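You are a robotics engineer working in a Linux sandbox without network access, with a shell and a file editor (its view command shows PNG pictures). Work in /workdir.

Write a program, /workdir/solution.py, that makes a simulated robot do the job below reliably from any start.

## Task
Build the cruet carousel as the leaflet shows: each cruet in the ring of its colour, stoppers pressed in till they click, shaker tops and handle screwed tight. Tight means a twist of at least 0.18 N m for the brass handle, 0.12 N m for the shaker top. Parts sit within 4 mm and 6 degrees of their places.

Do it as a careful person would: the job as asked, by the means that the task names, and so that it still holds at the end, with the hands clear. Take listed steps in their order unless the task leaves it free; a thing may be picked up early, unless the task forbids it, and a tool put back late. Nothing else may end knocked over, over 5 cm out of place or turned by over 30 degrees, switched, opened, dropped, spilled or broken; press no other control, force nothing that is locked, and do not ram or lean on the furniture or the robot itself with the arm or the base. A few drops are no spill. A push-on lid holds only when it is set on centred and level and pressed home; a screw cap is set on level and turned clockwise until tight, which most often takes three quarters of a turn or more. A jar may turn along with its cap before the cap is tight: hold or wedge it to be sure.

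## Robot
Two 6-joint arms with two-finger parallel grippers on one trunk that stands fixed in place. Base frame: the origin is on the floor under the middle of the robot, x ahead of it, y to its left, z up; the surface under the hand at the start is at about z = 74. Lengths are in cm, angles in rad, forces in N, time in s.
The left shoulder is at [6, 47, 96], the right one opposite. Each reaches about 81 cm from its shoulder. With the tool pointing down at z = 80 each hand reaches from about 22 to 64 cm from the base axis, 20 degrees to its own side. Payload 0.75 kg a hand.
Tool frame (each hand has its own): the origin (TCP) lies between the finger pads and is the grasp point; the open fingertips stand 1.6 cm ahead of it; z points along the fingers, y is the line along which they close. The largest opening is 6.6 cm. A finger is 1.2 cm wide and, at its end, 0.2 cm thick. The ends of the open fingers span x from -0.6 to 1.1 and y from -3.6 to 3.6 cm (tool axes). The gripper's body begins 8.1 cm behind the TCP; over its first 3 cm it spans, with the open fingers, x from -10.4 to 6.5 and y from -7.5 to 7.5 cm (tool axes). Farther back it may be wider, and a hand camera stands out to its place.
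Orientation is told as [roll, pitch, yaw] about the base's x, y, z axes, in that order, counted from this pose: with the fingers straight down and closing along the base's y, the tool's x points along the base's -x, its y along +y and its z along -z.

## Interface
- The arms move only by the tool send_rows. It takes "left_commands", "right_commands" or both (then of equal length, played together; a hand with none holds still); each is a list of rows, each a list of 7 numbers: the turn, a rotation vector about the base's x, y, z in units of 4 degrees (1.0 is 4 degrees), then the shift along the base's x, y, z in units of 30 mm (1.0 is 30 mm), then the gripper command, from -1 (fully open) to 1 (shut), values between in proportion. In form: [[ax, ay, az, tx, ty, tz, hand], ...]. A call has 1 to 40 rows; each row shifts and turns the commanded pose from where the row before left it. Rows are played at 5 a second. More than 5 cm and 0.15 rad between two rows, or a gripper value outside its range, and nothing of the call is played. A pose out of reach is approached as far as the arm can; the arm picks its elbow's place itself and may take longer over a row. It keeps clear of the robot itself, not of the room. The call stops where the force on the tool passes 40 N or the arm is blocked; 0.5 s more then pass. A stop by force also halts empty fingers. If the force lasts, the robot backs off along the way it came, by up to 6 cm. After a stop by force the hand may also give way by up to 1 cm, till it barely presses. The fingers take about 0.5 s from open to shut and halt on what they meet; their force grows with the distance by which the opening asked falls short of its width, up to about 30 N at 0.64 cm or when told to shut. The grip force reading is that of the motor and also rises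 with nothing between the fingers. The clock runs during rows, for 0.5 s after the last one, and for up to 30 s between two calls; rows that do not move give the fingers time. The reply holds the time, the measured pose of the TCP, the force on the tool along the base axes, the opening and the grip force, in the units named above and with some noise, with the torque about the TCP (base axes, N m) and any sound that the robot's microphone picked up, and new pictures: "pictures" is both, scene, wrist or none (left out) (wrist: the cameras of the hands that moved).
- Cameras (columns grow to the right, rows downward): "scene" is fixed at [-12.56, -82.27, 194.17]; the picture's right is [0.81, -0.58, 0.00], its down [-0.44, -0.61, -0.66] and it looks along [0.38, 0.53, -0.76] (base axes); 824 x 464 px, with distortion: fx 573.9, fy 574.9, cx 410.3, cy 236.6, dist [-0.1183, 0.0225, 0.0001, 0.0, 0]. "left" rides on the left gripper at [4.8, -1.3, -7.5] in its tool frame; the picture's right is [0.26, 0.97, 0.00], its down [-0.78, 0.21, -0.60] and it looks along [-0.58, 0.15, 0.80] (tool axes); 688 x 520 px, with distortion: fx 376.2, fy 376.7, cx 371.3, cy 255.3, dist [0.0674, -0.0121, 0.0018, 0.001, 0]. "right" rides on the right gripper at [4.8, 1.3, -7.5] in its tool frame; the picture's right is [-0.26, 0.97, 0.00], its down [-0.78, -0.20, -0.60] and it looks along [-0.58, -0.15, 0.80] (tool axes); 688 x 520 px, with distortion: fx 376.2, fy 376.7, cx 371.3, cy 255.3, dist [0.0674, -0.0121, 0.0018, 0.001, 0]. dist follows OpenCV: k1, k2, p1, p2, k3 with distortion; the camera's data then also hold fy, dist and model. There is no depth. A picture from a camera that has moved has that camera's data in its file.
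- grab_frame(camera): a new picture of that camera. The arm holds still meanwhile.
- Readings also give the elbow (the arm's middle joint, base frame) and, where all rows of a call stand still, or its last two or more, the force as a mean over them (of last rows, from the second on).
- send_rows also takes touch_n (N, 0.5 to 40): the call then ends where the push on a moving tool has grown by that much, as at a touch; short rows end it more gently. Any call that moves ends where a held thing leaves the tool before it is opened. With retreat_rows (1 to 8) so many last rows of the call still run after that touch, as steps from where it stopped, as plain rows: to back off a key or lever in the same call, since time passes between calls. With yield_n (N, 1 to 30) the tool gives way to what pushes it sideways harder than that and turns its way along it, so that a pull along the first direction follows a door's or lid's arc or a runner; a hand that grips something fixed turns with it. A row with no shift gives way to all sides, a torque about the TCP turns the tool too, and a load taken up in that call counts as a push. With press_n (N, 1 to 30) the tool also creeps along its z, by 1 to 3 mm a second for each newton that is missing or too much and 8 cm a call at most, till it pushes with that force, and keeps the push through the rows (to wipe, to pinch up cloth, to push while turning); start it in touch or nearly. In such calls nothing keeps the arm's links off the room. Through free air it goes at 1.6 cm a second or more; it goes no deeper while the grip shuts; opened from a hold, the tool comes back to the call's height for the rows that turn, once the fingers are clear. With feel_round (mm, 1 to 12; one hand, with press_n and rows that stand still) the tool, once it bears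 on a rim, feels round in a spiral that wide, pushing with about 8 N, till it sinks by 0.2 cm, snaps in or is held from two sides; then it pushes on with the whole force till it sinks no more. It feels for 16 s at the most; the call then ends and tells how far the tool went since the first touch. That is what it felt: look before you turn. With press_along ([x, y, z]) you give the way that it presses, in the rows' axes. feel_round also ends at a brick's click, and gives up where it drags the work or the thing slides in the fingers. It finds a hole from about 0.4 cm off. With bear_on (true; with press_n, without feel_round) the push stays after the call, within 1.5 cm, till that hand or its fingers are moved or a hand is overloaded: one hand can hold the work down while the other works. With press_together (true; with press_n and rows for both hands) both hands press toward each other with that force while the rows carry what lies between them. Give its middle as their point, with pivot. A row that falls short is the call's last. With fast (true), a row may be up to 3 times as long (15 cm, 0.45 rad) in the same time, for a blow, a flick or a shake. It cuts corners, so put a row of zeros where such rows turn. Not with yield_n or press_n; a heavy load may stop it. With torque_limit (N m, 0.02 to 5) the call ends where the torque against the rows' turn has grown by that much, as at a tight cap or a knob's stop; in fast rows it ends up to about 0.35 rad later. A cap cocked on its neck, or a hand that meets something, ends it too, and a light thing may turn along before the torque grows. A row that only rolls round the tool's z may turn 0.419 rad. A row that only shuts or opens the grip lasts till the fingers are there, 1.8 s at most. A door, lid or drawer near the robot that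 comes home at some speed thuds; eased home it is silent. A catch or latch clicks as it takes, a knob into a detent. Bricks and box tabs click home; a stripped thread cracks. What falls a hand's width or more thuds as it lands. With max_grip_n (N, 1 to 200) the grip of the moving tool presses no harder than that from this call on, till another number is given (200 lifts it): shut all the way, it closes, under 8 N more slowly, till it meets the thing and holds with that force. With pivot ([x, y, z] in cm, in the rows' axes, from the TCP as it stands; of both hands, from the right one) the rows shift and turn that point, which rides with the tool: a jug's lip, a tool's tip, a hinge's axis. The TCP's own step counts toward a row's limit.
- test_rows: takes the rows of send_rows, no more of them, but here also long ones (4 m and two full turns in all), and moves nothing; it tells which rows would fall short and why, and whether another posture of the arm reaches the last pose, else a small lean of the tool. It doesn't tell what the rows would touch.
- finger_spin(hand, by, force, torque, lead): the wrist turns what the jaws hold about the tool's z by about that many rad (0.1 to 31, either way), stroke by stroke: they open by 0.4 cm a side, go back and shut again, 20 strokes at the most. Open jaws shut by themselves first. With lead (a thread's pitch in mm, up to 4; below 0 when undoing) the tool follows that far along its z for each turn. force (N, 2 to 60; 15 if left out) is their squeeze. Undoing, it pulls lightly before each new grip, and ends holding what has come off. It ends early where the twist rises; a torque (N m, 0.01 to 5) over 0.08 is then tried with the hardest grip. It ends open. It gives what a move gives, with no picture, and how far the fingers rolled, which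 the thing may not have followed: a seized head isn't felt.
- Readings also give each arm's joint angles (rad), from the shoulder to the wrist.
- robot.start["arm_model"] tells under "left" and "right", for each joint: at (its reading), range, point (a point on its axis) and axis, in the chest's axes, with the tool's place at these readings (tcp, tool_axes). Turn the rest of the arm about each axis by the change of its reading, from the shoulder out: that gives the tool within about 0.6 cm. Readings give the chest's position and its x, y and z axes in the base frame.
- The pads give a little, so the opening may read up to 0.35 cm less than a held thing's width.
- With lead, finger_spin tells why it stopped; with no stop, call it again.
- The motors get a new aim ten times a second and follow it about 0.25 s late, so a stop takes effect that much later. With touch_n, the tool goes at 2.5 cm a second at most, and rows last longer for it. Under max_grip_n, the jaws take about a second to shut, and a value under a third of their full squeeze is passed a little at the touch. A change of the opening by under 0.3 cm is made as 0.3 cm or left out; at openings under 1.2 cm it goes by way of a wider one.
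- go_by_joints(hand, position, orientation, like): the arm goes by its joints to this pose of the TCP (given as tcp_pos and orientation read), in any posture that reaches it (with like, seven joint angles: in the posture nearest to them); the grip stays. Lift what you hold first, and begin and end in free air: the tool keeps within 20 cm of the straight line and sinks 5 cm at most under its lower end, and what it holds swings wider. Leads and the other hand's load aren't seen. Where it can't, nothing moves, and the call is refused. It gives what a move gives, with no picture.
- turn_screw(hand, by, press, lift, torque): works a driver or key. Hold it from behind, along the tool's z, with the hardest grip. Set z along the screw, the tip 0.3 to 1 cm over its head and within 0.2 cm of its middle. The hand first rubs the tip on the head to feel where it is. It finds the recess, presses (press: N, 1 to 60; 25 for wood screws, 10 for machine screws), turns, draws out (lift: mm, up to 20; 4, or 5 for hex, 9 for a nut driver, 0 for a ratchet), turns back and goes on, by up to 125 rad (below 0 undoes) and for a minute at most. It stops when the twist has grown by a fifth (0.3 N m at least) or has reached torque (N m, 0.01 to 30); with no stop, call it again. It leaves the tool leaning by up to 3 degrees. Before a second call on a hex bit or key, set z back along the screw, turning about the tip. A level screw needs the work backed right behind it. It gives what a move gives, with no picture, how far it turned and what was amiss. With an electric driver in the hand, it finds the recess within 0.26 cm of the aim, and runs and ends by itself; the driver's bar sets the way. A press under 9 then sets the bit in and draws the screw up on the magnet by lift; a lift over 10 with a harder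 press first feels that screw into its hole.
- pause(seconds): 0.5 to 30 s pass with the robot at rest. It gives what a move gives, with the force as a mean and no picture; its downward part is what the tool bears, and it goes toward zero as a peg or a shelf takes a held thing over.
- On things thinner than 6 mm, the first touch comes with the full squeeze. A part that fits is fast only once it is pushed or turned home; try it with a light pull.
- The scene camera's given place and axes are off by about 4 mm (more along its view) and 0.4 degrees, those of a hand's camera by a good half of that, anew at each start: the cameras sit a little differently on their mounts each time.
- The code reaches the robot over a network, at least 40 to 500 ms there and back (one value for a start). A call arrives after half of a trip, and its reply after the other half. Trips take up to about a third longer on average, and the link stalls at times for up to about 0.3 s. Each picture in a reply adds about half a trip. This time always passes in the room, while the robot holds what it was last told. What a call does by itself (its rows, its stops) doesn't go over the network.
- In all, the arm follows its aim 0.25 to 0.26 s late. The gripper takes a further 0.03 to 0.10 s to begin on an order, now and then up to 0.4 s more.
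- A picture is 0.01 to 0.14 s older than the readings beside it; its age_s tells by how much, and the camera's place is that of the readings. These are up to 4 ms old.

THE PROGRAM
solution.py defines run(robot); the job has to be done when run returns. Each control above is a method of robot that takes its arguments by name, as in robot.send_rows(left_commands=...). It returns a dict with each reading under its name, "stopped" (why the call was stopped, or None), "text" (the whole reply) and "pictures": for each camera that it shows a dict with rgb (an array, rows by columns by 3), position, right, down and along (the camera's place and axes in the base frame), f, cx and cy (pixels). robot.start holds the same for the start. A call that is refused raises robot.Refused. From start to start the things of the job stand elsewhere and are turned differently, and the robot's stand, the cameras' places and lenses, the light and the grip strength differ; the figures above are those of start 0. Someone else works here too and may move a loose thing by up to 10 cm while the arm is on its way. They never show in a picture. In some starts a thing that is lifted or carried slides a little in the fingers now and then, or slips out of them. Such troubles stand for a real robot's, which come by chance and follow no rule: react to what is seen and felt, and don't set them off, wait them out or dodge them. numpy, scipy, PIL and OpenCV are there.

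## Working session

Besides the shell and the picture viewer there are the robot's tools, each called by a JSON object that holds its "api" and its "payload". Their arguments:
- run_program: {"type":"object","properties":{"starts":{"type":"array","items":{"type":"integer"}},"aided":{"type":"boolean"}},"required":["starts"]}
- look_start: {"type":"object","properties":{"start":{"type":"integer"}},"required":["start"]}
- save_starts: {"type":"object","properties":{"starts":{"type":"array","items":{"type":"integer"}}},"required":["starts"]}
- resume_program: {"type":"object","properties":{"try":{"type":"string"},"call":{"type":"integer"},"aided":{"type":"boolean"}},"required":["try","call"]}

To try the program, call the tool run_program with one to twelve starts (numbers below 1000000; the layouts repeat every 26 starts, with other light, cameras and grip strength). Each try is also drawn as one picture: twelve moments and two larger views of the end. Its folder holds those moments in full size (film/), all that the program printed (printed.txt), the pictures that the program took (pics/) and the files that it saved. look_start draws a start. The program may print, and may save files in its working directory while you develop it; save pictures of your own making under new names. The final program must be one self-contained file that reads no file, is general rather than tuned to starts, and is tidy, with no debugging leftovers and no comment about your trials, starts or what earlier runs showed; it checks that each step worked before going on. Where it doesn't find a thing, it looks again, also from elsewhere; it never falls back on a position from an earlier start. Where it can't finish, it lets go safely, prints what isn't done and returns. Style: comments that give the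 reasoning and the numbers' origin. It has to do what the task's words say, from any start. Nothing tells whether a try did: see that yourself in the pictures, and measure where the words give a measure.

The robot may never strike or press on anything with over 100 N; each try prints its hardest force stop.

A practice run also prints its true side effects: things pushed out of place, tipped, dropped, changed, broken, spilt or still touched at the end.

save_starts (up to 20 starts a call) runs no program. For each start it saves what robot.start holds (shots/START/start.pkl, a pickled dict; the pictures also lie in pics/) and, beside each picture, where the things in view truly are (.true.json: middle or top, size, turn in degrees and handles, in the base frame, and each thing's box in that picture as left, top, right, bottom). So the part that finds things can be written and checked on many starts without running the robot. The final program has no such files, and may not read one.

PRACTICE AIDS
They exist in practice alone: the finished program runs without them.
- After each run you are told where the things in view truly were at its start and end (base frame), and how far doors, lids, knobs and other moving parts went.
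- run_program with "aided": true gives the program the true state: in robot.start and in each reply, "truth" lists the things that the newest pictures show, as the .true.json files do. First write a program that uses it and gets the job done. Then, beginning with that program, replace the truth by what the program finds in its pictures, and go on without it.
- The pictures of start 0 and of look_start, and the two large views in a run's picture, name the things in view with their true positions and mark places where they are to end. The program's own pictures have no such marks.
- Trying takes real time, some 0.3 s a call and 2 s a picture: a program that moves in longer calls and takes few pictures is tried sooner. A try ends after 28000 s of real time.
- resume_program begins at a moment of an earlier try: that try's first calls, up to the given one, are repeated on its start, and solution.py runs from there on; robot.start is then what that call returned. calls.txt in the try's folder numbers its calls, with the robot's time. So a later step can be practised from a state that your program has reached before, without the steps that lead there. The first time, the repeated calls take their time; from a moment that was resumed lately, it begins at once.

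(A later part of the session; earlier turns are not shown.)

{"api": "run_program", "payload": {"starts": [29,31,35,36,37,45,46,44,30,52], "aided": true}}

```text
start 29: the program ran to its end; ended at 1541 s after 698 calls; force stops 0; side effects: none; picture: runs/029_start29/film.png
truly, at the start (base frame, cm): carousel foot middle [51.4, 6.6, 78.6], turned 9.0 degrees; ball cage middle [63.6, -29.0, 75.4], turned -90.0 degrees; steel ball middle [55.6, 48.7, 75.5], turned -129.0 degrees; steel ball middle [45.6, 35.2, 75.5], turned 106.0 degrees; steel ball middle [41.3, 38.8, 75.5], turned -90.0 degrees; steel ball middle [41.3, 34.2, 75.5], turned -90.0 degrees; steel ball middle [41.3, 29.6, 75.5], turned -90.0 degrees; steel ball middle [41.3, 25.0, 75.5], turned -90.0 degrees; bamboo platter middle [58.3, 32.7, 76.1], turned -90.0 degrees; brass collar middle [46.0, 47.3, 74.9], turned -124.0 degrees; soy bottle middle [67.3, -10.3, 78.3], turned -90.0 degrees; vinegar bottle middle [67.3, -17.7, 78.3], turned -90.0 degrees; chilli pot middle [59.3, -10.3, 76.9], turned -90.0 degrees; chilli pot lid middle [51.0, -17.7, 75.9], turned -90.0 degrees; salt shaker middle [59.3, -17.7, 77.5], turned -90.0 degrees; pepper shaker middle [44.1, -9.4, 77.5], turned -124.0 degrees
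truly, at the end (base frame, cm): carousel foot middle [42.0, 3.8, 78.6], turned 8.0 degrees; bamboo platter middle [42.0, 3.8, 79.2], turned 5.0 degrees; brass collar middle [42.0, 3.8, 81.3], turned -170.0 degrees; soy bottle middle [41.3, 10.6, 82.4], turned 88.0 degrees; vinegar bottle middle [35.3, 5.4, 82.4], turned -40.0 degrees; chilli pot middle [38.5, -2.1, 81.0], turned -42.0 degrees; chilli pot lid middle [38.5, -2.1, 84.1], turned -62.0 degrees; salt shaker middle [46.5, -1.3, 81.6], turned 70.0 degrees; pepper shaker middle [48.2, 6.5, 81.6], turned -11.0 degrees; brass handle middle [42.0, 3.8, 84.9], turned 82.0 degrees; bottle stopper middle [35.4, -12.0, 75.1], turned 88.0 degrees; bottle stopper middle [35.3, 5.4, 86.5], turned 51.0 degrees; shaker top middle [42.4, -26.6, 75.3], turned -34.0 degrees; shaker top middle [45.2, -32.3, 75.3], turned -99.0 degrees; cruet tray middle [54.8, -21.5, 74.6], turned -90.0 degrees; bearing tray middle [54.8, 36.5, 74.6], turned -90.0 degrees
[636] Looking again, since there is no clear grip for the stopper.
[648] Looking again, since there is no clear grip for the stopper.
[658] Looking again, since there is no clear grip for the stopper.
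[668] Looking again, since there is no clear grip for the stopper.
[678] Looking again, since there is no clear grip for the stopper.
[688] Looking again, since there is no clear grip for the stopper.
[698] Looking again, since there is no clear grip for the stopper.
[698] wrapper stop

start 31: the program ran to its end; ended at 2038 s after 1028 calls; force stops 5, the hardest at 40 N; side effects: none; picture: runs/029_start31/film.png
truly, at the start (base frame, cm): carousel foot middle [53.8, 1.1, 78.6], turned -78.0 degrees; ball cage middle [63.6, -34.0, 75.4], turned -90.0 degrees; steel ball middle [41.3, 43.0, 75.5], turned -90.0 degrees; steel ball middle [41.3, 38.4, 75.5], turned -90.0 degrees; steel ball middle [41.3, 33.8, 75.5], turned -90.0 degrees; steel ball middle [45.0, 31.5, 75.5], turned -55.0 degrees; steel ball middle [41.3, 24.6, 75.5], turned -90.0 degrees; steel ball middle [41.3, 20.0, 75.5], turned -90.0 degrees; bamboo platter middle [58.3, 27.7, 76.1], turned -90.0 degrees; brass collar middle [57.8, 43.2, 74.9], turned -25.0 degrees; soy bottle middle [57.7, -15.0, 78.3], turned 85.0 degrees; vinegar bottle middle [67.3, -22.7, 78.3], turned -90.0 degrees; chilli pot middle [47.9, -39.3, 76.9], turned 95.0 degrees; chilli pot lid middle [44.2, -18.0, 75.9], turned -68.0 degrees; salt shaker middle [57.7, -22.7, 77.5], turned -13.0 degrees; pepper shaker middle [51.0, -15.3, 77.5], turned -90.0 degrees
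truly, at the end (base frame, cm): carousel foot middle [38.5, -3.0, 78.6], turned -77.0 degrees; bamboo platter middle [38.4, -3.0, 79.2], turned -80.0 degrees; brass collar middle [38.5, -3.0, 81.3], turned -43.0 degrees; soy bottle middle [45.1, -1.9, 82.4], turned 153.0 degrees; vinegar bottle middle [39.5, 3.7, 82.4], turned 126.0 degrees; chilli pot middle [32.3, 0.1, 81.0], turned 88.0 degrees; chilli pot lid middle [32.3, 0.0, 84.1], turned 128.0 degrees; salt shaker middle [33.6, -5.1, 81.3], turned 15.0 degrees; pepper shaker middle [41.7, -9.0, 81.6], turned -76.0 degrees; brass handle middle [38.5, -3.0, 84.8], turned 147.0 degrees; bottle stopper middle [39.5, 3.7, 86.5], turned -155.0 degrees; bottle stopper middle [45.1, -1.9, 86.5], turned -178.0 degrees; shaker top middle [41.7, -9.0, 84.1], turned 92.0 degrees; shaker top middle [32.9, -2.7, 81.2], turned -162.0 degrees; bearing tray middle [54.8, 31.5, 74.6], turned -90.0 degrees; cruet tray middle [54.8, -26.7, 74.6], turned -90.0 degrees
[396] Looking again, since stopped in row 7 (right hand): the force on the tool passed its limit at 40 N (the readings are from after the stop); the commanded pose is now the measured one.
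[400] Looking again, since stopped in row 6 (right hand): the force on the tool passed its limit at 40 N (the readings are from after the stop); the commanded pose is now the measured one.
[404] Looking again, since stopped in row 5 (right hand): the force on the tool passed its limit at 40 N (the readings are from after the stop); the commanded pose is now the measured one.
[408] Looking again, since stopped in row 5 (right hand): the force on the tool passed its limit at 40 N (the readings are from after the stop); the commanded pose is now the measured one.
[412] Looking again, since the right hand fell short of its goal.
[414] Looking again, since stopped in row 1 (right hand): the force on the tool passed its limit at 40 N (the readings are from after the stop); the commanded pose is now the measured one.
[977] The carousel is built.

start 35: the program ran to its end; ended at 2041 s after 1111 calls; force stops 0; side effects: none; picture: runs/029_start35/film.png
truly, at the start (base frame, cm): carousel foot middle [57.4, -5.2, 78.6], turned -170.0 degrees; ball cage middle [68.6, -44.0, 75.4], turned -90.0 degrees; steel ball middle [46.3, 33.0, 75.5], turned -90.0 degrees; steel ball middle [50.3, 22.1, 75.5], turned -49.0 degrees; steel ball middle [46.3, 23.8, 75.5], turned -90.0 degrees; steel ball middle [46.3, 19.2, 75.5], turned -90.0 degrees; steel ball middle [46.3, 14.6, 75.5], turned -90.0 degrees; steel ball middle [46.3, 10.0, 75.5], turned -90.0 degrees; bamboo platter middle [63.3, 17.7, 76.1], turned -90.0 degrees; brass collar middle [61.2, 34.1, 74.9], turned 150.0 degrees; soy bottle middle [71.6, -27.2, 78.3], turned -2.0 degrees; vinegar bottle middle [72.3, -32.7, 78.3], turned -90.0 degrees; chilli pot middle [63.0, -23.4, 76.9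], turned 42.0 degrees; chilli pot lid middle [53.2, -33.6, 75.9], turned 160.0 degrees; salt shaker middle [53.3, -48.4, 77.5], turned 32.0 degrees; pepper shaker middle [56.0, -25.3, 77.5], turned -90.0 degrees
truly, at the end (base frame, cm): carousel foot middle [46.6, -6.1, 78.6], turned -176.0 degrees; bamboo platter middle [46.6, -6.2, 79.2], turned -151.0 degrees; brass collar middle [46.6, -6.1, 81.3], turned 150.0 degrees; soy bottle middle [49.9, -12.1, 82.4], turned 62.0 degrees; vinegar bottle middle [53.4, -4.9, 82.4], turned 102.0 degrees; chilli pot middle [47.4, 0.6, 81.0], turned 8.0 degrees; chilli pot lid middle [47.4, 0.6, 84.1], turned -32.0 degrees; salt shaker middle [42.1, 0.9, 80.8], turned 109.0 degrees; pepper shaker middle [41.9, -11.2, 82.0], turned -166.0 degrees; brass handle middle [46.6, -6.1, 84.8], turned 0.0 degrees; bottle stopper middle [53.4, -4.9, 86.5], turned -127.0 degrees; bottle stopper middle [49.9, -12.1, 86.5], turned 75.0 degrees; shaker top middle [41.2, -11.4, 84.4], turned -113.0 degrees; shaker top middle [42.8, 3.2, 80.1], turned -114.0 degrees; cruet tray middle [59.8, -36.5, 74.6], turned -90.0 degrees; bearing tray middle [59.8, 21.5, 74.6], turned -90.0 degrees
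[300] Looking again, since the collar slipped out of the hand.
[1032] The carousel is built.

start 36: the program ran to its end; ended at 2050 s after 1048 calls; force stops 0; side effects: tt salt on the floor; tt salt top on the floor; picture: runs/029_start36/film.png
truly, at the start (base frame, cm): carousel foot middle [50.2, 7.5, 78.6], turned -17.0 degrees; ball cage middle [58.6, -29.0, 75.4], turned -90.0 degrees; steel ball middle [36.3, 48.0, 75.5], turned -90.0 degrees; steel ball middle [40.7, 42.6, 75.5], turned 55.0 degrees; steel ball middle [40.9, 35.7, 75.5], turned 119.0 degrees; steel ball middle [36.3, 34.2, 75.5], turned -90.0 degrees; steel ball middle [36.3, 29.6, 75.5], turned -90.0 degrees; steel ball middle [36.3, 25.0, 75.5], turned -90.0 degrees; bamboo platter middle [53.3, 32.7, 76.1], turned -90.0 degrees; brass collar middle [64.5, 49.2, 74.9], turned -173.0 degrees; soy bottle middle [62.3, -10.3, 78.3], turned -90.0 degrees; vinegar bottle middle [62.3, -17.7, 78.3], turned -90.0 degrees; chilli pot middle [54.3, -10.3, 76.9], turned -90.0 degrees; chilli pot lid middle [46.9, -17.0, 75.9], turned 43.0 degrees; salt shaker middle [54.3, -17.7, 77.5], turned -90.0 degrees; pepper shaker middle [46.0, -10.3, 77.5], turned -90.0 degrees
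truly, at the end (base frame, cm): carousel foot middle [37.5, 4.0, 78.6], turned -30.0 degrees; bamboo platter middle [37.5, 3.9, 79.2], turned 179.0 degrees; brass collar middle [37.5, 4.0, 81.3], turned 96.0 degrees; soy bottle middle [37.4, -2.9, 82.4], turned -106.0 degrees; vinegar bottle middle [43.9, 1.7, 82.4], turned 127.0 degrees; chilli pot middle [41.6, 9.3, 81.0], turned 127.0 degrees; chilli pot lid middle [41.6, 9.2, 84.1], turned -101.0 degrees; pepper shaker middle [31.0, 2.0, 82.0], turned 171.0 degrees; brass handle middle [37.5, 4.0, 84.8], turned -155.0 degrees; shaker top middle [31.0, 2.8, 84.4], turned 112.0 degrees; bearing tray middle [49.8, 36.5, 74.6], turned -90.0 degrees; cruet tray middle [49.8, -21.5, 74.6], turned -90.0 degrees
[265] Looking again, since the fingers missed the collar.
[715] Looking again, since the fingers missed the pepper.
[1004] The carousel is built.

start 37: the program ran to its end; ended at 1650 s after 915 calls; force stops 0; side effects: none; picture: runs/029_start37/film.png
truly, at the start (base frame, cm): carousel foot middle [50.4, 8.1, 78.6], turned -22.0 degrees; ball cage middle [63.6, -29.0, 75.4], turned -90.0 degrees; steel ball middle [41.3, 48.0, 75.5], turned -90.0 degrees; steel ball middle [41.3, 43.4, 75.5], turned -90.0 degrees; steel ball middle [45.5, 39.1, 75.5], turned -92.0 degrees; steel ball middle [41.3, 34.2, 75.5], turned -90.0 degrees; steel ball middle [41.3, 29.6, 75.5], turned -90.0 degrees; steel ball middle [41.3, 25.0, 75.5], turned -90.0 degrees; bamboo platter middle [58.3, 32.7, 76.1], turned -90.0 degrees; brass collar middle [51.5, 49.2, 74.9], turned 9.0 degrees; soy bottle middle [52.2, -33.9, 78.3], turned -149.0 degrees; vinegar bottle middle [67.3, -17.7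, 78.3], turned -90.0 degrees; chilli pot middle [57.4, -12.8, 76.9], turned 2.0 degrees; chilli pot lid middle [48.6, -17.5, 75.9], turned 135.0 degrees; salt shaker middle [55.7, -18.9, 77.5], turned -22.0 degrees; pepper shaker middle [51.0, -10.3, 77.5], turned -90.0 degrees
truly, at the end (base frame, cm): carousel foot middle [42.4, 3.8, 78.6], turned -23.0 degrees; ball cage middle [42.4, 3.8, 76.5], turned 118.0 degrees; bamboo platter middle [42.4, 3.8, 79.2], turned -151.0 degrees; brass collar middle [42.4, 3.8, 81.3], turned 21.0 degrees; soy bottle middle [45.7, -2.2, 82.4], turned -42.0 degrees; vinegar bottle middle [49.1, 4.9, 82.4], turned 2.0 degrees; chilli pot middle [43.4, 10.6, 81.0], turned -134.0 degrees; chilli pot lid middle [43.4, 10.6, 84.1], turned -16.0 degrees; salt shaker middle [36.2, 6.6, 81.6], turned -17.0 degrees; brass handle middle [42.4, 3.8, 84.8], turned 178.0 degrees; bottle stopper middle [45.7, -2.2, 86.6], turned -13.0 degrees; bottle stopper middle [49.1, 4.9, 86.5], turned -164.0 degrees; shaker top middle [50.4, -25.4, 75.3], turned 138.0 degrees; cruet tray middle [54.8, -21.5, 74.6], turned -90.0 degrees; bearing tray middle [54.8, 36.5, 74.6], turned -90.0 degrees
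[730] Looking again, since the fingers missed the top.
[824] Looking again, since the fingers missed the top.
[842] Looking again, since the fingers missed the top.
[860] Looking again, since the fingers missed the top.
[879] Looking again, since the fingers missed the top.
[897] Looking again, since the fingers missed the top.
[915] Looking again, since the fingers missed the top.
[915] wrapper stop

start 45: the program ran to its end; ended at 1969 s after 1054 calls; force stops 0; side effects: none; picture: runs/029_start45/film.png
truly, at the start (base frame, cm): carousel foot middle [59.0, -5.0, 78.6], turned -91.0 degrees; ball cage middle [58.9, -39.8, 75.4], turned 5.0 degrees; steel ball middle [41.3, 38.0, 75.5], turned -90.0 degrees; steel ball middle [45.4, 34.1, 75.5], turned -32.0 degrees; steel ball middle [41.3, 28.8, 75.5], turned -90.0 degrees; steel ball middle [41.3, 24.2, 75.5], turned -90.0 degrees; steel ball middle [41.3, 19.6, 75.5], turned -90.0 degrees; steel ball middle [41.3, 15.0, 75.5], turned -90.0 degrees; bamboo platter middle [58.3, 22.7, 76.1], turned -90.0 degrees; brass collar middle [52.6, 39.3, 74.9], turned 4.0 degrees; soy bottle middle [66.3, -20.3, 78.3], turned -89.0 degrees; vinegar bottle middle [66.5, -26.6, 78.3], turned 125.0 degrees; chilli pot middle [58.3, -20.5, 76.9], turned -89.0 degrees; chilli pot lid middle [50.2, -28.1, 75.9], turned -89.0 degrees; salt shaker middle [58.5, -27.9, 77.5], turned -89.0 degrees; pepper shaker middle [52.1, -20.5, 77.5], turned 97.0 degrees
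truly, at the end (base frame, cm): carousel foot middle [42.1, -1.1, 78.6], turned -107.0 degrees; bamboo platter middle [42.1, -1.2, 79.2], turned -98.0 degrees; brass collar middle [42.1, -1.1, 81.3], turned -119.0 degrees; soy bottle middle [48.8, -2.1, 82.4], turned -5.0 degrees; vinegar bottle middle [45.1, 4.9, 82.4], turned 20.0 degrees; chilli pot middle [37.3, 3.6, 81.0], turned -80.0 degrees; chilli pot lid middle [37.3, 3.5, 84.1], turned 133.0 degrees; salt shaker middle [36.2, -4.4, 81.6], turned -129.0 degrees; pepper shaker middle [55.9, -12.3, 76.0], turned -74.0 degrees; brass handle middle [42.1, -1.1, 84.8], turned -140.0 degrees; bottle stopper middle [48.8, -2.1, 86.5], turned -126.0 degrees; shaker top middle [53.5, -13.0, 76.0], turned -74.0 degrees; shaker top middle [36.2, -4.4, 84.1], turned -177.0 degrees; cruet tray middle [54.1, -31.8, 74.6], turned -89.0 degrees; bearing tray middle [54.8, 26.5, 74.6], turned -90.0 degrees; carousel leaflet middle [85.2, -1.6, 87.3], turned -85.0 degrees
[231] Looking again, since the ball does not show in its seat.
[949] Looking again, since the fingers missed the top.
[969] Looking again, since the fingers missed the top.
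[990] Looking again, since the fingers missed the top.
[1011] Looking again, since the fingers missed the top.
[1033] Looking again, since the fingers missed the top.
[1054] Looking again, since the fingers missed the top.
[1054] wrapper stop

start 46: the program ran to its end; ended at 1731 s after 937 calls; force stops 0; side effects: tt pepper top is still touched; picture: runs/029_start46/film.png
truly, at the start (base frame, cm): carousel foot middle [53.3, -12.6, 78.6], turned -83.0 degrees; ball cage middle [54.2, -48.5, 75.4], turned -178.0 degrees; steel ball middle [36.3, 28.0, 75.5], turned -90.0 degrees; steel ball middle [40.9, 20.5, 75.5], turned 74.0 degrees; steel ball middle [36.3, 18.8, 75.5], turned -90.0 degrees; steel ball middle [40.0, 26.3, 75.5], turned -68.0 degrees; steel ball middle [36.3, 9.6, 75.5], turned -90.0 degrees; steel ball middle [36.3, 5.0, 75.5], turned -90.0 degrees; bamboo platter middle [53.3, 12.7, 76.1], turned -90.0 degrees; brass collar middle [56.5, 29.2, 74.9], turned -95.0 degrees; soy bottle middle [62.3, -30.3, 78.3], turned -90.0 degrees; vinegar bottle middle [53.7, -36.0, 78.3], turned 32.0 degrees; chilli pot middle [51.3, -28.9, 76.9], turned 170.0 degrees; chilli pot lid middle [46.9, -35.4, 75.9], turned 4.0 degrees; salt shaker middle [44.0, -53.1, 77.5], turned 2.0 degrees; pepper shaker middle [43.1, -29.2, 77.5], turned -150.0 degrees
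truly, at the end (base frame, cm): carousel foot middle [37.2, -8.8, 78.6], turned -68.0 degrees; bamboo platter middle [37.3, -8.8, 79.2], turned -122.0 degrees; brass collar middle [37.2, -8.8, 81.3], turned -102.0 degrees; soy bottle middle [43.1, -12.4, 82.4], turned -46.0 degrees; vinegar bottle middle [42.3, -4.4, 82.4], turned 18.0 degrees; chilli pot middle [34.6, -2.6, 81.0], turned 125.0 degrees; chilli pot lid middle [34.6, -2.6, 84.1], turned 48.0 degrees; salt shaker middle [16.1, -9.3, 7.8], turned 107.0 degrees; pepper shaker middle [35.7, -15.5, 81.6], turned 125.0 degrees; brass handle middle [37.2, -8.8, 84.8], turned -151.0 degrees; bottle stopper middle [43.1, -12.4, 86.5], turned 169.0 degrees; bottle stopper middle [42.3, -4.4, 86.5], turned -177.0 degrees; shaker top middle [35.7, -15.5, 84.1], turned 26.0 degrees; shaker top middle [14.1, -8.6, 9.2], turned -116.0 degrees; cruet tray middle [49.9, -41.5, 74.6], turned -90.0 degrees; bearing tray middle [49.8, 16.5, 74.6], turned -90.0 degrees
[893] The carousel is built.

start 44: the program ran to its end; ended at 1729 s after 890 calls; force stops 0; side effects: tt salt on the floor; tt pepper top on the floor; picture: runs/029_start44/film.png
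truly, at the start (base frame, cm): carousel foot middle [43.4, 8.5, 78.6], turned 92.0 degrees; ball cage middle [53.6, -29.0, 75.4], turned -90.0 degrees; steel ball middle [36.5, 48.6, 75.5], turned -153.0 degrees; steel ball middle [31.3, 43.4, 75.5], turned -90.0 degrees; steel ball middle [35.9, 43.4, 75.5], turned -80.0 degrees; steel ball middle [35.3, 38.2, 75.5], turned 158.0 degrees; steel ball middle [31.3, 29.6, 75.5], turned -90.0 degrees; steel ball middle [31.3, 25.0, 75.5], turned -90.0 degrees; bamboo platter middle [48.3, 32.7, 76.1], turned -90.0 degrees; brass collar middle [50.8, 49.4, 74.9], turned -61.0 degrees; soy bottle middle [57.3, -10.3, 78.3], turned -90.0 degrees; vinegar bottle middle [57.3, -17.7, 78.3], turned -90.0 degrees; chilli pot middle [49.3, -10.3, 76.9], turned -90.0 degrees; chilli pot lid middle [41.0, -17.7, 75.9], turned -90.0 degrees; salt shaker middle [49.3, -17.7, 77.5], turned -90.0 degrees; pepper shaker middle [43.0, -9.9, 77.5], turned 141.0 degrees
truly, at the end (base frame, cm): carousel foot middle [31.7, 3.8, 78.6], turned 80.0 degrees; bamboo platter middle [31.7, 3.8, 79.2], turned -76.0 degrees; brass collar middle [31.7, 3.8, 81.3], turned -40.0 degrees; soy bottle middle [38.3, 5.3, 82.4], turned 17.0 degrees; vinegar bottle middle [32.2, 10.6, 82.4], turned -145.0 degrees; chilli pot middle [25.5, 6.4, 81.0], turned -160.0 degrees; chilli pot lid middle [25.5, 6.5, 84.1], turned -160.0 degrees; pepper shaker middle [35.4, -1.9, 81.6], turned 176.0 degrees; brass handle middle [31.7, 3.8, 84.9], turned -91.0 degrees; bottle stopper middle [38.3, 5.3, 86.5], turned -22.0 degrees; bottle stopper middle [32.2, 10.6, 86.5], turned -175.0 degrees; shaker top middle [35.4, -1.9, 84.1], turned -64.0 degrees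; bearing tray middle [44.8, 36.5, 74.6], turned -90.0 degrees; cruet tray middle [44.8, -21.5, 74.6], turned -90.0 degrees; red napkin middle [71.5, 41.1, 76.3], its own corners [[67.6, 43.8, 74.1], [71.3, 31.4, 74.1], [75.8, 42.7, 77.9], [74.8, 52.9, 74.4]], 18% lying open
[858] The carousel is built.

start 30: the program ran to its end; ended at 1788 s after 1011 calls; force stops 0; side effects: tt pepper on the floor; tt pepper top on the floor; picture: runs/029_start30/film.png
truly, at the start (base frame, cm): carousel foot middle [49.3, -8.3, 78.6], turned -3.0 degrees; ball cage middle [61.8, -44.0, 75.4], turned 166.0 degrees; steel ball middle [45.5, 33.1, 75.5], turned 99.0 degrees; steel ball middle [46.1, 22.8, 75.5], turned 12.0 degrees; steel ball middle [44.6, 27.8, 75.5], turned 17.0 degrees; steel ball middle [41.3, 19.2, 75.5], turned -90.0 degrees; steel ball middle [41.3, 14.6, 75.5], turned -90.0 degrees; steel ball middle [41.3, 10.0, 75.5], turned -90.0 degrees; bamboo platter middle [58.3, 17.7, 76.1], turned -90.0 degrees; brass collar middle [66.6, 34.0, 74.9], turned -111.0 degrees; soy bottle middle [65.1, -23.5, 78.3], turned -86.0 degrees; vinegar bottle middle [65.0, -31.8, 78.3], turned 3.0 degrees; chilli pot middle [57.9, -23.9, 76.9], turned 87.0 degrees; chilli pot lid middle [49.3, -32.0, 75.9], turned -86.0 degrees; salt shaker middle [57.7, -32.2, 77.5], turned -29.0 degrees; pepper shaker middle [48.8, -24.6, 77.5], turned -86.0 degrees
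truly, at the end (base frame, cm): carousel foot middle [40.5, -3.9, 78.6], turned 8.0 degrees; ball cage middle [40.5, -3.9, 76.5], turned 46.0 degrees; bamboo platter middle [40.5, -3.8, 79.2], turned -169.0 degrees; brass collar middle [40.5, -3.9, 81.3], turned -116.0 degrees; soy bottle middle [41.9, -10.4, 82.4], turned -98.0 degrees; vinegar bottle middle [47.2, -4.6, 82.4], turned 168.0 degrees; chilli pot middle [43.3, 2.4, 81.0], turned 27.0 degrees; chilli pot lid middle [43.3, 2.4, 84.1], turned 48.0 degrees; salt shaker middle [38.0, 4.3, 80.8], turned -153.0 degrees; brass handle middle [40.5, -3.9, 84.8], turned -170.0 degrees; bottle stopper middle [47.2, -4.6, 86.5], turned 37.0 degrees; shaker top middle [39.2, 6.4, 80.1], turned -28.0 degrees; cruet tray middle [53.4, -35.6, 74.6], turned -86.0 degrees; bearing tray middle [54.8, 21.5, 74.6], turned -90.0 degrees
[84] Looking again, since the cage slipped out of the hand.
[837] Looking again, since the top does not get tight.
[971] The carousel is built.

start 52: the program ran to its end; ended at 1976 s after 946 calls; force stops 0; side effects: none; picture: runs/029_start52/film.png
truly, at the start (base frame, cm): carousel foot middle [45.5, -11.8, 78.6], turned 74.0 degrees; ball cage middle [53.6, -49.0, 75.4], turned -90.0 degrees; steel ball middle [31.0, 28.3, 75.5], turned -91.0 degrees; steel ball middle [30.9, 23.7, 75.5], turned -91.0 degrees; steel ball middle [30.8, 19.1, 75.5], turned -91.0 degrees; steel ball middle [34.8, 26.8, 75.5], turned -64.0 degrees; steel ball middle [30.7, 9.9, 75.5], turned -91.0 degrees; steel ball middle [30.6, 5.3, 75.5], turned -91.0 degrees; bamboo platter middle [47.7, 12.7, 76.1], turned -91.0 degrees; brass collar middle [41.8, 27.1, 74.9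], turned -39.0 degrees; soy bottle middle [56.0, -31.3, 78.3], turned -127.0 degrees; vinegar bottle middle [57.3, -37.7, 78.3], turned -90.0 degrees; chilli pot middle [49.3, -30.3, 76.9], turned -90.0 degrees; chilli pot lid middle [33.0, -30.2, 75.9], turned -89.0 degrees; salt shaker middle [49.3, -37.7, 77.5], turned -90.0 degrees; pepper shaker middle [41.0, -30.3, 77.5], turned -90.0 degrees
truly, at the end (base frame, cm): carousel foot middle [32.2, -9.0, 78.6], turned 86.0 degrees; bamboo platter middle [32.2, -9.0, 79.2], turned -120.0 degrees; brass collar middle [32.1, -9.0, 81.3], turned -121.0 degrees; soy bottle middle [38.2, -12.4, 82.4], turned -76.0 degrees; vinegar bottle middle [37.3, -4.4, 82.4], turned -25.0 degrees; chilli pot middle [29.5, -2.9, 81.0], turned -143.0 degrees; chilli pot lid middle [29.5, -2.9, 84.1], turned -55.0 degrees; pepper shaker middle [30.9, -15.6, 81.6], turned 137.0 degrees; brass handle middle [32.2, -9.0, 84.9], turned 70.0 degrees; bottle stopper middle [37.3, -4.4, 86.5], turned -88.0 degrees; bottle stopper middle [38.2, -12.4, 86.5], turned -67.0 degrees; shaker top middle [21.8, 1.9, 6.6], turned -59.0 degrees; shaker top middle [30.9, -15.6, 84.1], turned -131.0 degrees; bearing tray middle [44.3, 16.6, 74.6], turned -91.0 degrees; cruet tray middle [44.8, -41.5, 74.6], turned -90.0 degrees
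[808] Looking again, since the fingers missed the top.
[831] Looking again, since the fingers missed the top.
[854] Looking again, since the fingers missed the top.
[877] Looking again, since the fingers missed the top.
[900] Looking again, since the fingers missed the top.
[923] Looking again, since the fingers missed the top.
[946] Looking again, since the fingers missed the top.
[946] wrapper stop
```

```bash
cd /workdir/dev; export PYTHONPATH=.:$PYTHONPATH; grep -h EXP ../runs/029*/log.txt | cut -c1-120; python tops.py 029_ 2>&1 | cut -c1-330 | grep -v " f5 "
```

```text
 983 1737.4 EXP 15 -4 T [9, 16, 18, 20, 13, 17] dz -2.9 dr -2.9
 989 1747.9 EXP 12 7 T [8, 11, 13, 5, 8, 12] dz -0.2 dr 9.3
 994 1756.8 EXP 13 10 T [16, 7, 11, 12, 3] dz -5.5 dr 15.7
 991 1958.7 EXP 12 -4 T [11, 9, 10, 10, 15, 7] dz -0.7 dr -2.4
 997 1970.5 EXP 12 4 T [14, 10, 14, 10, 15, 18] dz -1.5 dr 7.4
1003 1982.3 EXP 15 0 T [10, 14, 12, 16, 16, 22] dz 0.1 dr 1.0
1009 1994.0 EXP 15 7 T [29, 28, 25, 34, 14, 5] dz 1.6 dr 6.2
1044 1918.7 EXP 12 -4 T [21, 17, 20, 23, 33, 24] dz -4.5 dr -16.1
1045 1920.7 EXP 15 0 T [18] dz -4.1 dr -0.2
1057 1940.6 EXP 15 7 T [5, 12] dz -3.4 dr 6.4
1075 1976.9 EXP 15 -4 T [6, 6, 12, 16, 17, 12] dz -2.6 dr -12.6
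1079 1984.3 EXP 15 2 T [7, 9, 14, 11] dz -2.3 dr -0.6
1095 2012.1 EXP 12 4 T [5, 15, 16, 16, -2, 7] dz -2.6 dr 4.3
1101 2023.3 EXP 12 7 T [-3, 7, 7, 11, 6, 7] dz -3.7 dr 17.2
1102 2025.2 EXP 15 4 T [4] dz -0.1 dr 13.6
1017 1986.0 EXP 10 5 T [12, 8, 9, 5, 8, 4] dz -1.3 dr 5.8
1023 1997.6 EXP 12 4 T [12, 22, 20, 20, 8, 10] dz -1.4 dr 7.1
1029 2009.4 EXP 15 -4 T [9, 5, 7, 10, 9, 11] dz -0.2 dr -4.0
1031 2013.2 EXP 13 10 T [-5] dz -16.1 dr 34.1
 871 1694.5 EXP 15 2 T [11, 9, 13, 16, 15, 20] dz -2.9 dr 1.5
 873 1697.3 EXP 13 10 T [-2, -6] dz -4.6 dr 74.3
 907 1670.2 EXP 12 4 T [19, 16, 18, 21, 20, 23] dz -0.9 dr 12.8
 913 1681.0 EXP 15 2 T [16, 17, 22, 19, 32, 32] dz 0.0 dr -2.7
 919 1691.9 EXP 13 10 T [13, 11, 1, 1, -1, -2] dz -5.0 dr 49.4
029_start30 776 pepp f16 z8.0 | 471/3 z7.0 t0, 495/0 z6.9 t1, 518/1 z5.9 t2, 535/6 z4.9 t7, 540/20 z4.7 t16, 540/11 z4.6 t16, 539/13 z4.5 t15, 543/8 z3.1 t15, 547/9 z0.2 t14 
029_start30 789 pepp f16 z5.6 | 547/4 z5.0 t10, 549/9 z5.0 t19, 560/1 z2.7 t18 
029_start30 801 pepp f15 z3.9 | 563/3 z2.3 t4, 566/7 z1.7 t17 
029_start30 834 pepp f14 z8.1 | 566/4 z7.9 t7, 567/11 z7.8 t13, 568/10 z7.4 t12, 570/10 z7.1 t13, 572/11 z5.8 t0, 573/23 z5.0 t16, 573/12 z4.9 t19, 572/13 z5.4 t14, 572/11 z6.7 t28, 573/13 z7.9 t12, 573/12 z8.2 t15, 572/13 z8.8 t8, 572/12 z8.8 t10, 572/12 z9.0 t14, 572/13 z9.0 t10, 571/12 z8.5 t1, 572/23 z6.6 t4, 573/23 z6.1 t9,
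029_start30 859 pepp f16 z8.6 | 574/5 z8.0 t8, 578/18 z2.0 t19 
029_start30 877 pepp f15 z6.3 | 577/6 z5.8 t6, 578/22 z5.7 t14, 578/11 z4.3 t15, 578/12 z4.5 t16, 578/12 z4.4 t17, 578/12 z4.2 t26, 578/12 z4.2 t28, 578/13 z4.3 t30 DONE
029_start30 952 salt f16 z9.2 | 474/0 z7.8 t3, 499/0 z7.5 t8, 520/2 z6.8 t13, 528/4 z6.8 t18, 535/5 z6.5 t21, 535/11 z6.4 t23, 534/13 z6.0 t20, 535/12 z5.8 t24 DONE
029_start31 850 pepp f16 z7.0 | 470/2 z5.6 t11, 482/0 z5.8 t4, 506/-1 z5.6 t9, 519/-1 z5.6 t21, 528/2 z5.6 t23, 537/3 z4.7 t27, 540/9 z4.3 t26 DONE
029_start31 944 salt f16 z7.3 | 478/-1 z6.6 t9, 503/0 z6.0 t12, 513/1 z5.7 t14, 522/3 z4.8 t20, 527/7 z4.4 t19, 533/6 z4.4 t21, 533/12 z4.5 t19, 533/12 z4.5 t14, 534/12 z3.7 t14, 533/12 z3.1 t22, 534/11 z2.5 t15, 535/12 z2.3 t14, 535/11 z2.2 t18 
029_start31 956 salt f16 z7.7 | 536/2 z6.7 t10, 537/10 z7.0 t36 DONE
029_start35 886 salt f16 z7.3 | 466/1 z6.3 t2, 490/0 z6.2 t2, 513/1 z5.3 t-4, 532/4 z4.8 t5, 544/12 z3.8 t9, 545/12 z3.3 t8, 547/21 z1.3 t14 
029_start35 901 salt f16 z6.1 | 548/5 z4.7 t0, 555/15 z4.2 t17, 555/11 z3.7 t21, 555/12 z3.2 t24, 554/13 z2.6 t28 
029_start35 918 salt f16 z6.2 | 555/3 z5.2 t9, 560/7 z5.2 t9, 564/7 z4.7 t17, 566/10 z4.1 t12, 567/11 z4.0 t23, 567/11 z3.5 t36 DONE
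029_start35 991 pepp f16 z6.8 | 466/2 z5.0 t-15, 488/2 z4.6 t-11, 510/2 z4.3 t-5, 529/5 z3.4 t8, 548/4 z0.5 t20 
029_start35 1012 pepp f16 z8.1 | 548/4 z6.5 t-6, 550/21 z6.1 t9, 551/24 z5.9 t6, 550/24 z5.7 t15, 550/12 z5.6 t19, 550/12 z5.3 t22, 550/12 z5.1 t21, 551/11 z4.8 t22, 551/12 z4.6 t17, 551/12 z4.4 t26 DONE
029_start36 865 pepp f16 z6.5 | 469/2 z5.5 t6, 493/0 z5.4 t1, 515/1 z4.5 t7, 536/3 z4.2 t21, 535/13 z4.0 t18, 535/12 z3.4 t17, 535/12 z3.1 t23, 538/9 z0.8 t21 
029_start36 881 pepp f16 z8.3 | 538/4 z7.9 t11, 541/8 z8.1 t16, 542/11 z7.8 t10, 548/6 z6.0 t23, 552/8 z5.3 t10, 554/10 z5.4 t30 DONE
029_start36 954 salt f16 z6.8 | 479/0 z5.1 t8, 504/-1 z4.7 t2, 525/3 z4.4 t9, 545/5 z2.5 t9 
029_start36 972 salt f16 z6.5 | 546/1 z4.9 t5, 550/19 z4.1 t19, 550/12 z4.1 t15, 551/11 z3.9 t18, 551/12 z3.9 t22, 551/12 z3.7 t19, 551/12 z3.3 t21, 553/10 z2.5 t18 
029_start36 985 salt f16 z8.3 | 553/2 z6.7 t7, 554/11 z6.6 t17, 554/12 z6.3 t19 DONE
029_start37 814 pepp f16 z8.6 | 465/1 z7.9 t5, 487/1 z7.4 t7, 512/-1 z7.0 t13, 522/2 z6.5 t27, 523/12 z4.9 t12, 530/4 z4.8 t24, 534/9 z4.9 t9, 534/12 z5.1 t11, 533/13 z5.1 t5, 532/25 z5.9 t5, 531/25 z5.8 t6, 531/23 z4.6 t10, 531/13 z4.5 t12, 531/12 z1.8 t12 
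029_start44 734 pepp f16 z8.2 | 475/1 z7.5 t-2, 499/0 z6.6 t-2, 521/2 z6.3 t1, 539/5 z6.5 t13, 540/11 z6.3 t22, 542/10 z5.7 t19, 546/8 z4.2 t25, 547/11 z3.9 t33 DONE
029_start44 825 salt f16 z6.7 | 471/3 z5.0 t-1, 495/0 z4.4 t1, 518/1 z3.5 t8, 535/7 z2.7 t13, 534/12 z2.5 t15, 534/13 z2.8 t11, 532/14 z1.8 t6 
029_start44 839 salt f16 z5.6 | 534/3 z4.3 t0, 544/12 z3.1 t23, 545/11 z3.4 t17, 546/10 z3.4 t37 DONE
029_start45 864 salt f16 z8.6 | 473/1 z7.3 t0, 495/1 z7.4 t1, 518/2 z6.6 t5, 535/6 z6.2 t13, 536/11 z5.5 t18, 535/13 z5.7 t25, 535/12 z5.3 t17, 535/12 z4.9 t20, 536/11 z4.5 t20, 536/12 z4.1 t21, 536/12 z3.9 t23 DONE
029_start45 940 pepp f16 z5.9 | 461/3 z4.3 t2, 486/-1 z3.9 t-1, 486/27 z-8.1 t-3 
029_start46 771 pepp f16 z9.4 | 475/0 z8.5 t4, 499/0 z8.3 t5, 519/4 z7.8 t11, 527/4 z7.4 t15, 535/4 z7.7 t14, 537/10 z6.6 t14, 539/10 z4.7 t18, 541/11 z4.4 t22, 542/11 z3.2 t15, 543/11 z2.7 t22 
029_start46 784 pepp f16 z4.7 | 544/1 z3.3 t15, 544/12 z2.5 t15, 544/11 z1.3 t23 
029_start46 797 pepp f15 z7.0 | 544/2 z6.1 t16, 548/7 z5.8 t27, 547/13 z5.4 t29 DONE
029_start46 873 salt f16 z7.1 | 488/-3 z5.7 t12, 500/0 z4.4 t6, 522/1 z4.4 t17, 532/2 z4.2 t22, 537/6 z4.1 t28, 538/11 z4.5 t31 DONE
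029_start52 704 pepp f16 z6.8 | 473/2 z5.6 t-5, 497/1 z5.0 t-6, 518/3 z4.0 t0, 536/5 z3.4 t3, 544/17 z1.0 t14 
029_start52 724 pepp f16 z8.0 | 543/3 z7.1 t4, 550/17 z6.7 t13, 550/12 z6.7 t14, 550/12 z6.5 t12, 549/13 z6.5 t10, 549/12 z6.5 t11, 551/11 z6.0 t20, 551/12 z5.7 t20, 552/10 z5.0 t19, 552/12 z4.5 t28, 553/11 z4.3 t23 DONE
029_start52 798 salt f16 z8.1 | 480/2 z7.0 t7, 502/2 z6.8 t3, 517/7 z3.6 t12, 517/12 z3.1 t7 
```

```bash
cd /workdir; ls; ls dev; wc -l src/*
```

```text
__pycache__
dev
pics
runs
shots
solution.py
src
start0
v
ba0.py
build.sh
cache1.pkl
cache24.pkl
cal0.pkl
cal0b.pkl
cal3.pkl
cal9.pkl
cam0.py
cfg
dev.sh
devrun.py
ed.py
err0.py
err1.py
ex1.py
ex10.py
ex11.py
ex12.py
ex13.py
ex14.py
ex15.py
ex16.py
ex17.py
ex2.py
ex3.py
ex4.py
ex5.py
ex6.py
ex7.py
ex8.py
ex9.py
ex_lib.py
exlib.py
go.sh
hand.py
heat.py
kin0.py
lg
lib.py
mkcache.py
mock.py
mont.py
prof.py
sf.py
sh.py
src_old1
src_old2
src_old3
src_old4
stiff.py
stop
t1.py
t10.py
t11.py
t12.py
t13.py
t14.py
t15.py
t16.py
t17.py
t18.py
t19.py
t2.py
t20.py
t21.py
t22.py
t23.py
t24.py
t25.py
t26.py
t27.py
t28.py
t29.py
t3.py
t30.py
t31.py
t32.py
t33.py
t34.py
t4.py
t5.py
t6.py
t7.py
t8.py
t9.py
tools.py
tops.py
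tops2.py
tr.py
tr0b.pkl
u1.py
u2.py
u3.py
u4.py
u5.py
u6.py
v.py
w1.py
w2.py
w3.pkl
w3.py
w4.pkl
w4.py
w5.py
w6.py
w7.py
w8.py
w9.py
wrap.py
x1.py
x2.py
x3.py
zz.py
   156 src/a_kin.py
   147 src/b_view.py
    95 src/c_calib.py
   327 src/d_shape.py
    60 src/e_parts.py
   262 src/f_find.py
   295 src/g_arm.py
   126 src/h_plan.py
   163 src/i_work.py
   178 src/j_scout.py
   182 src/k_carousel.py
   232 src/l_hands.py
   224 src/m_turn.py
   208 src/z_run.py
  2655 total
```

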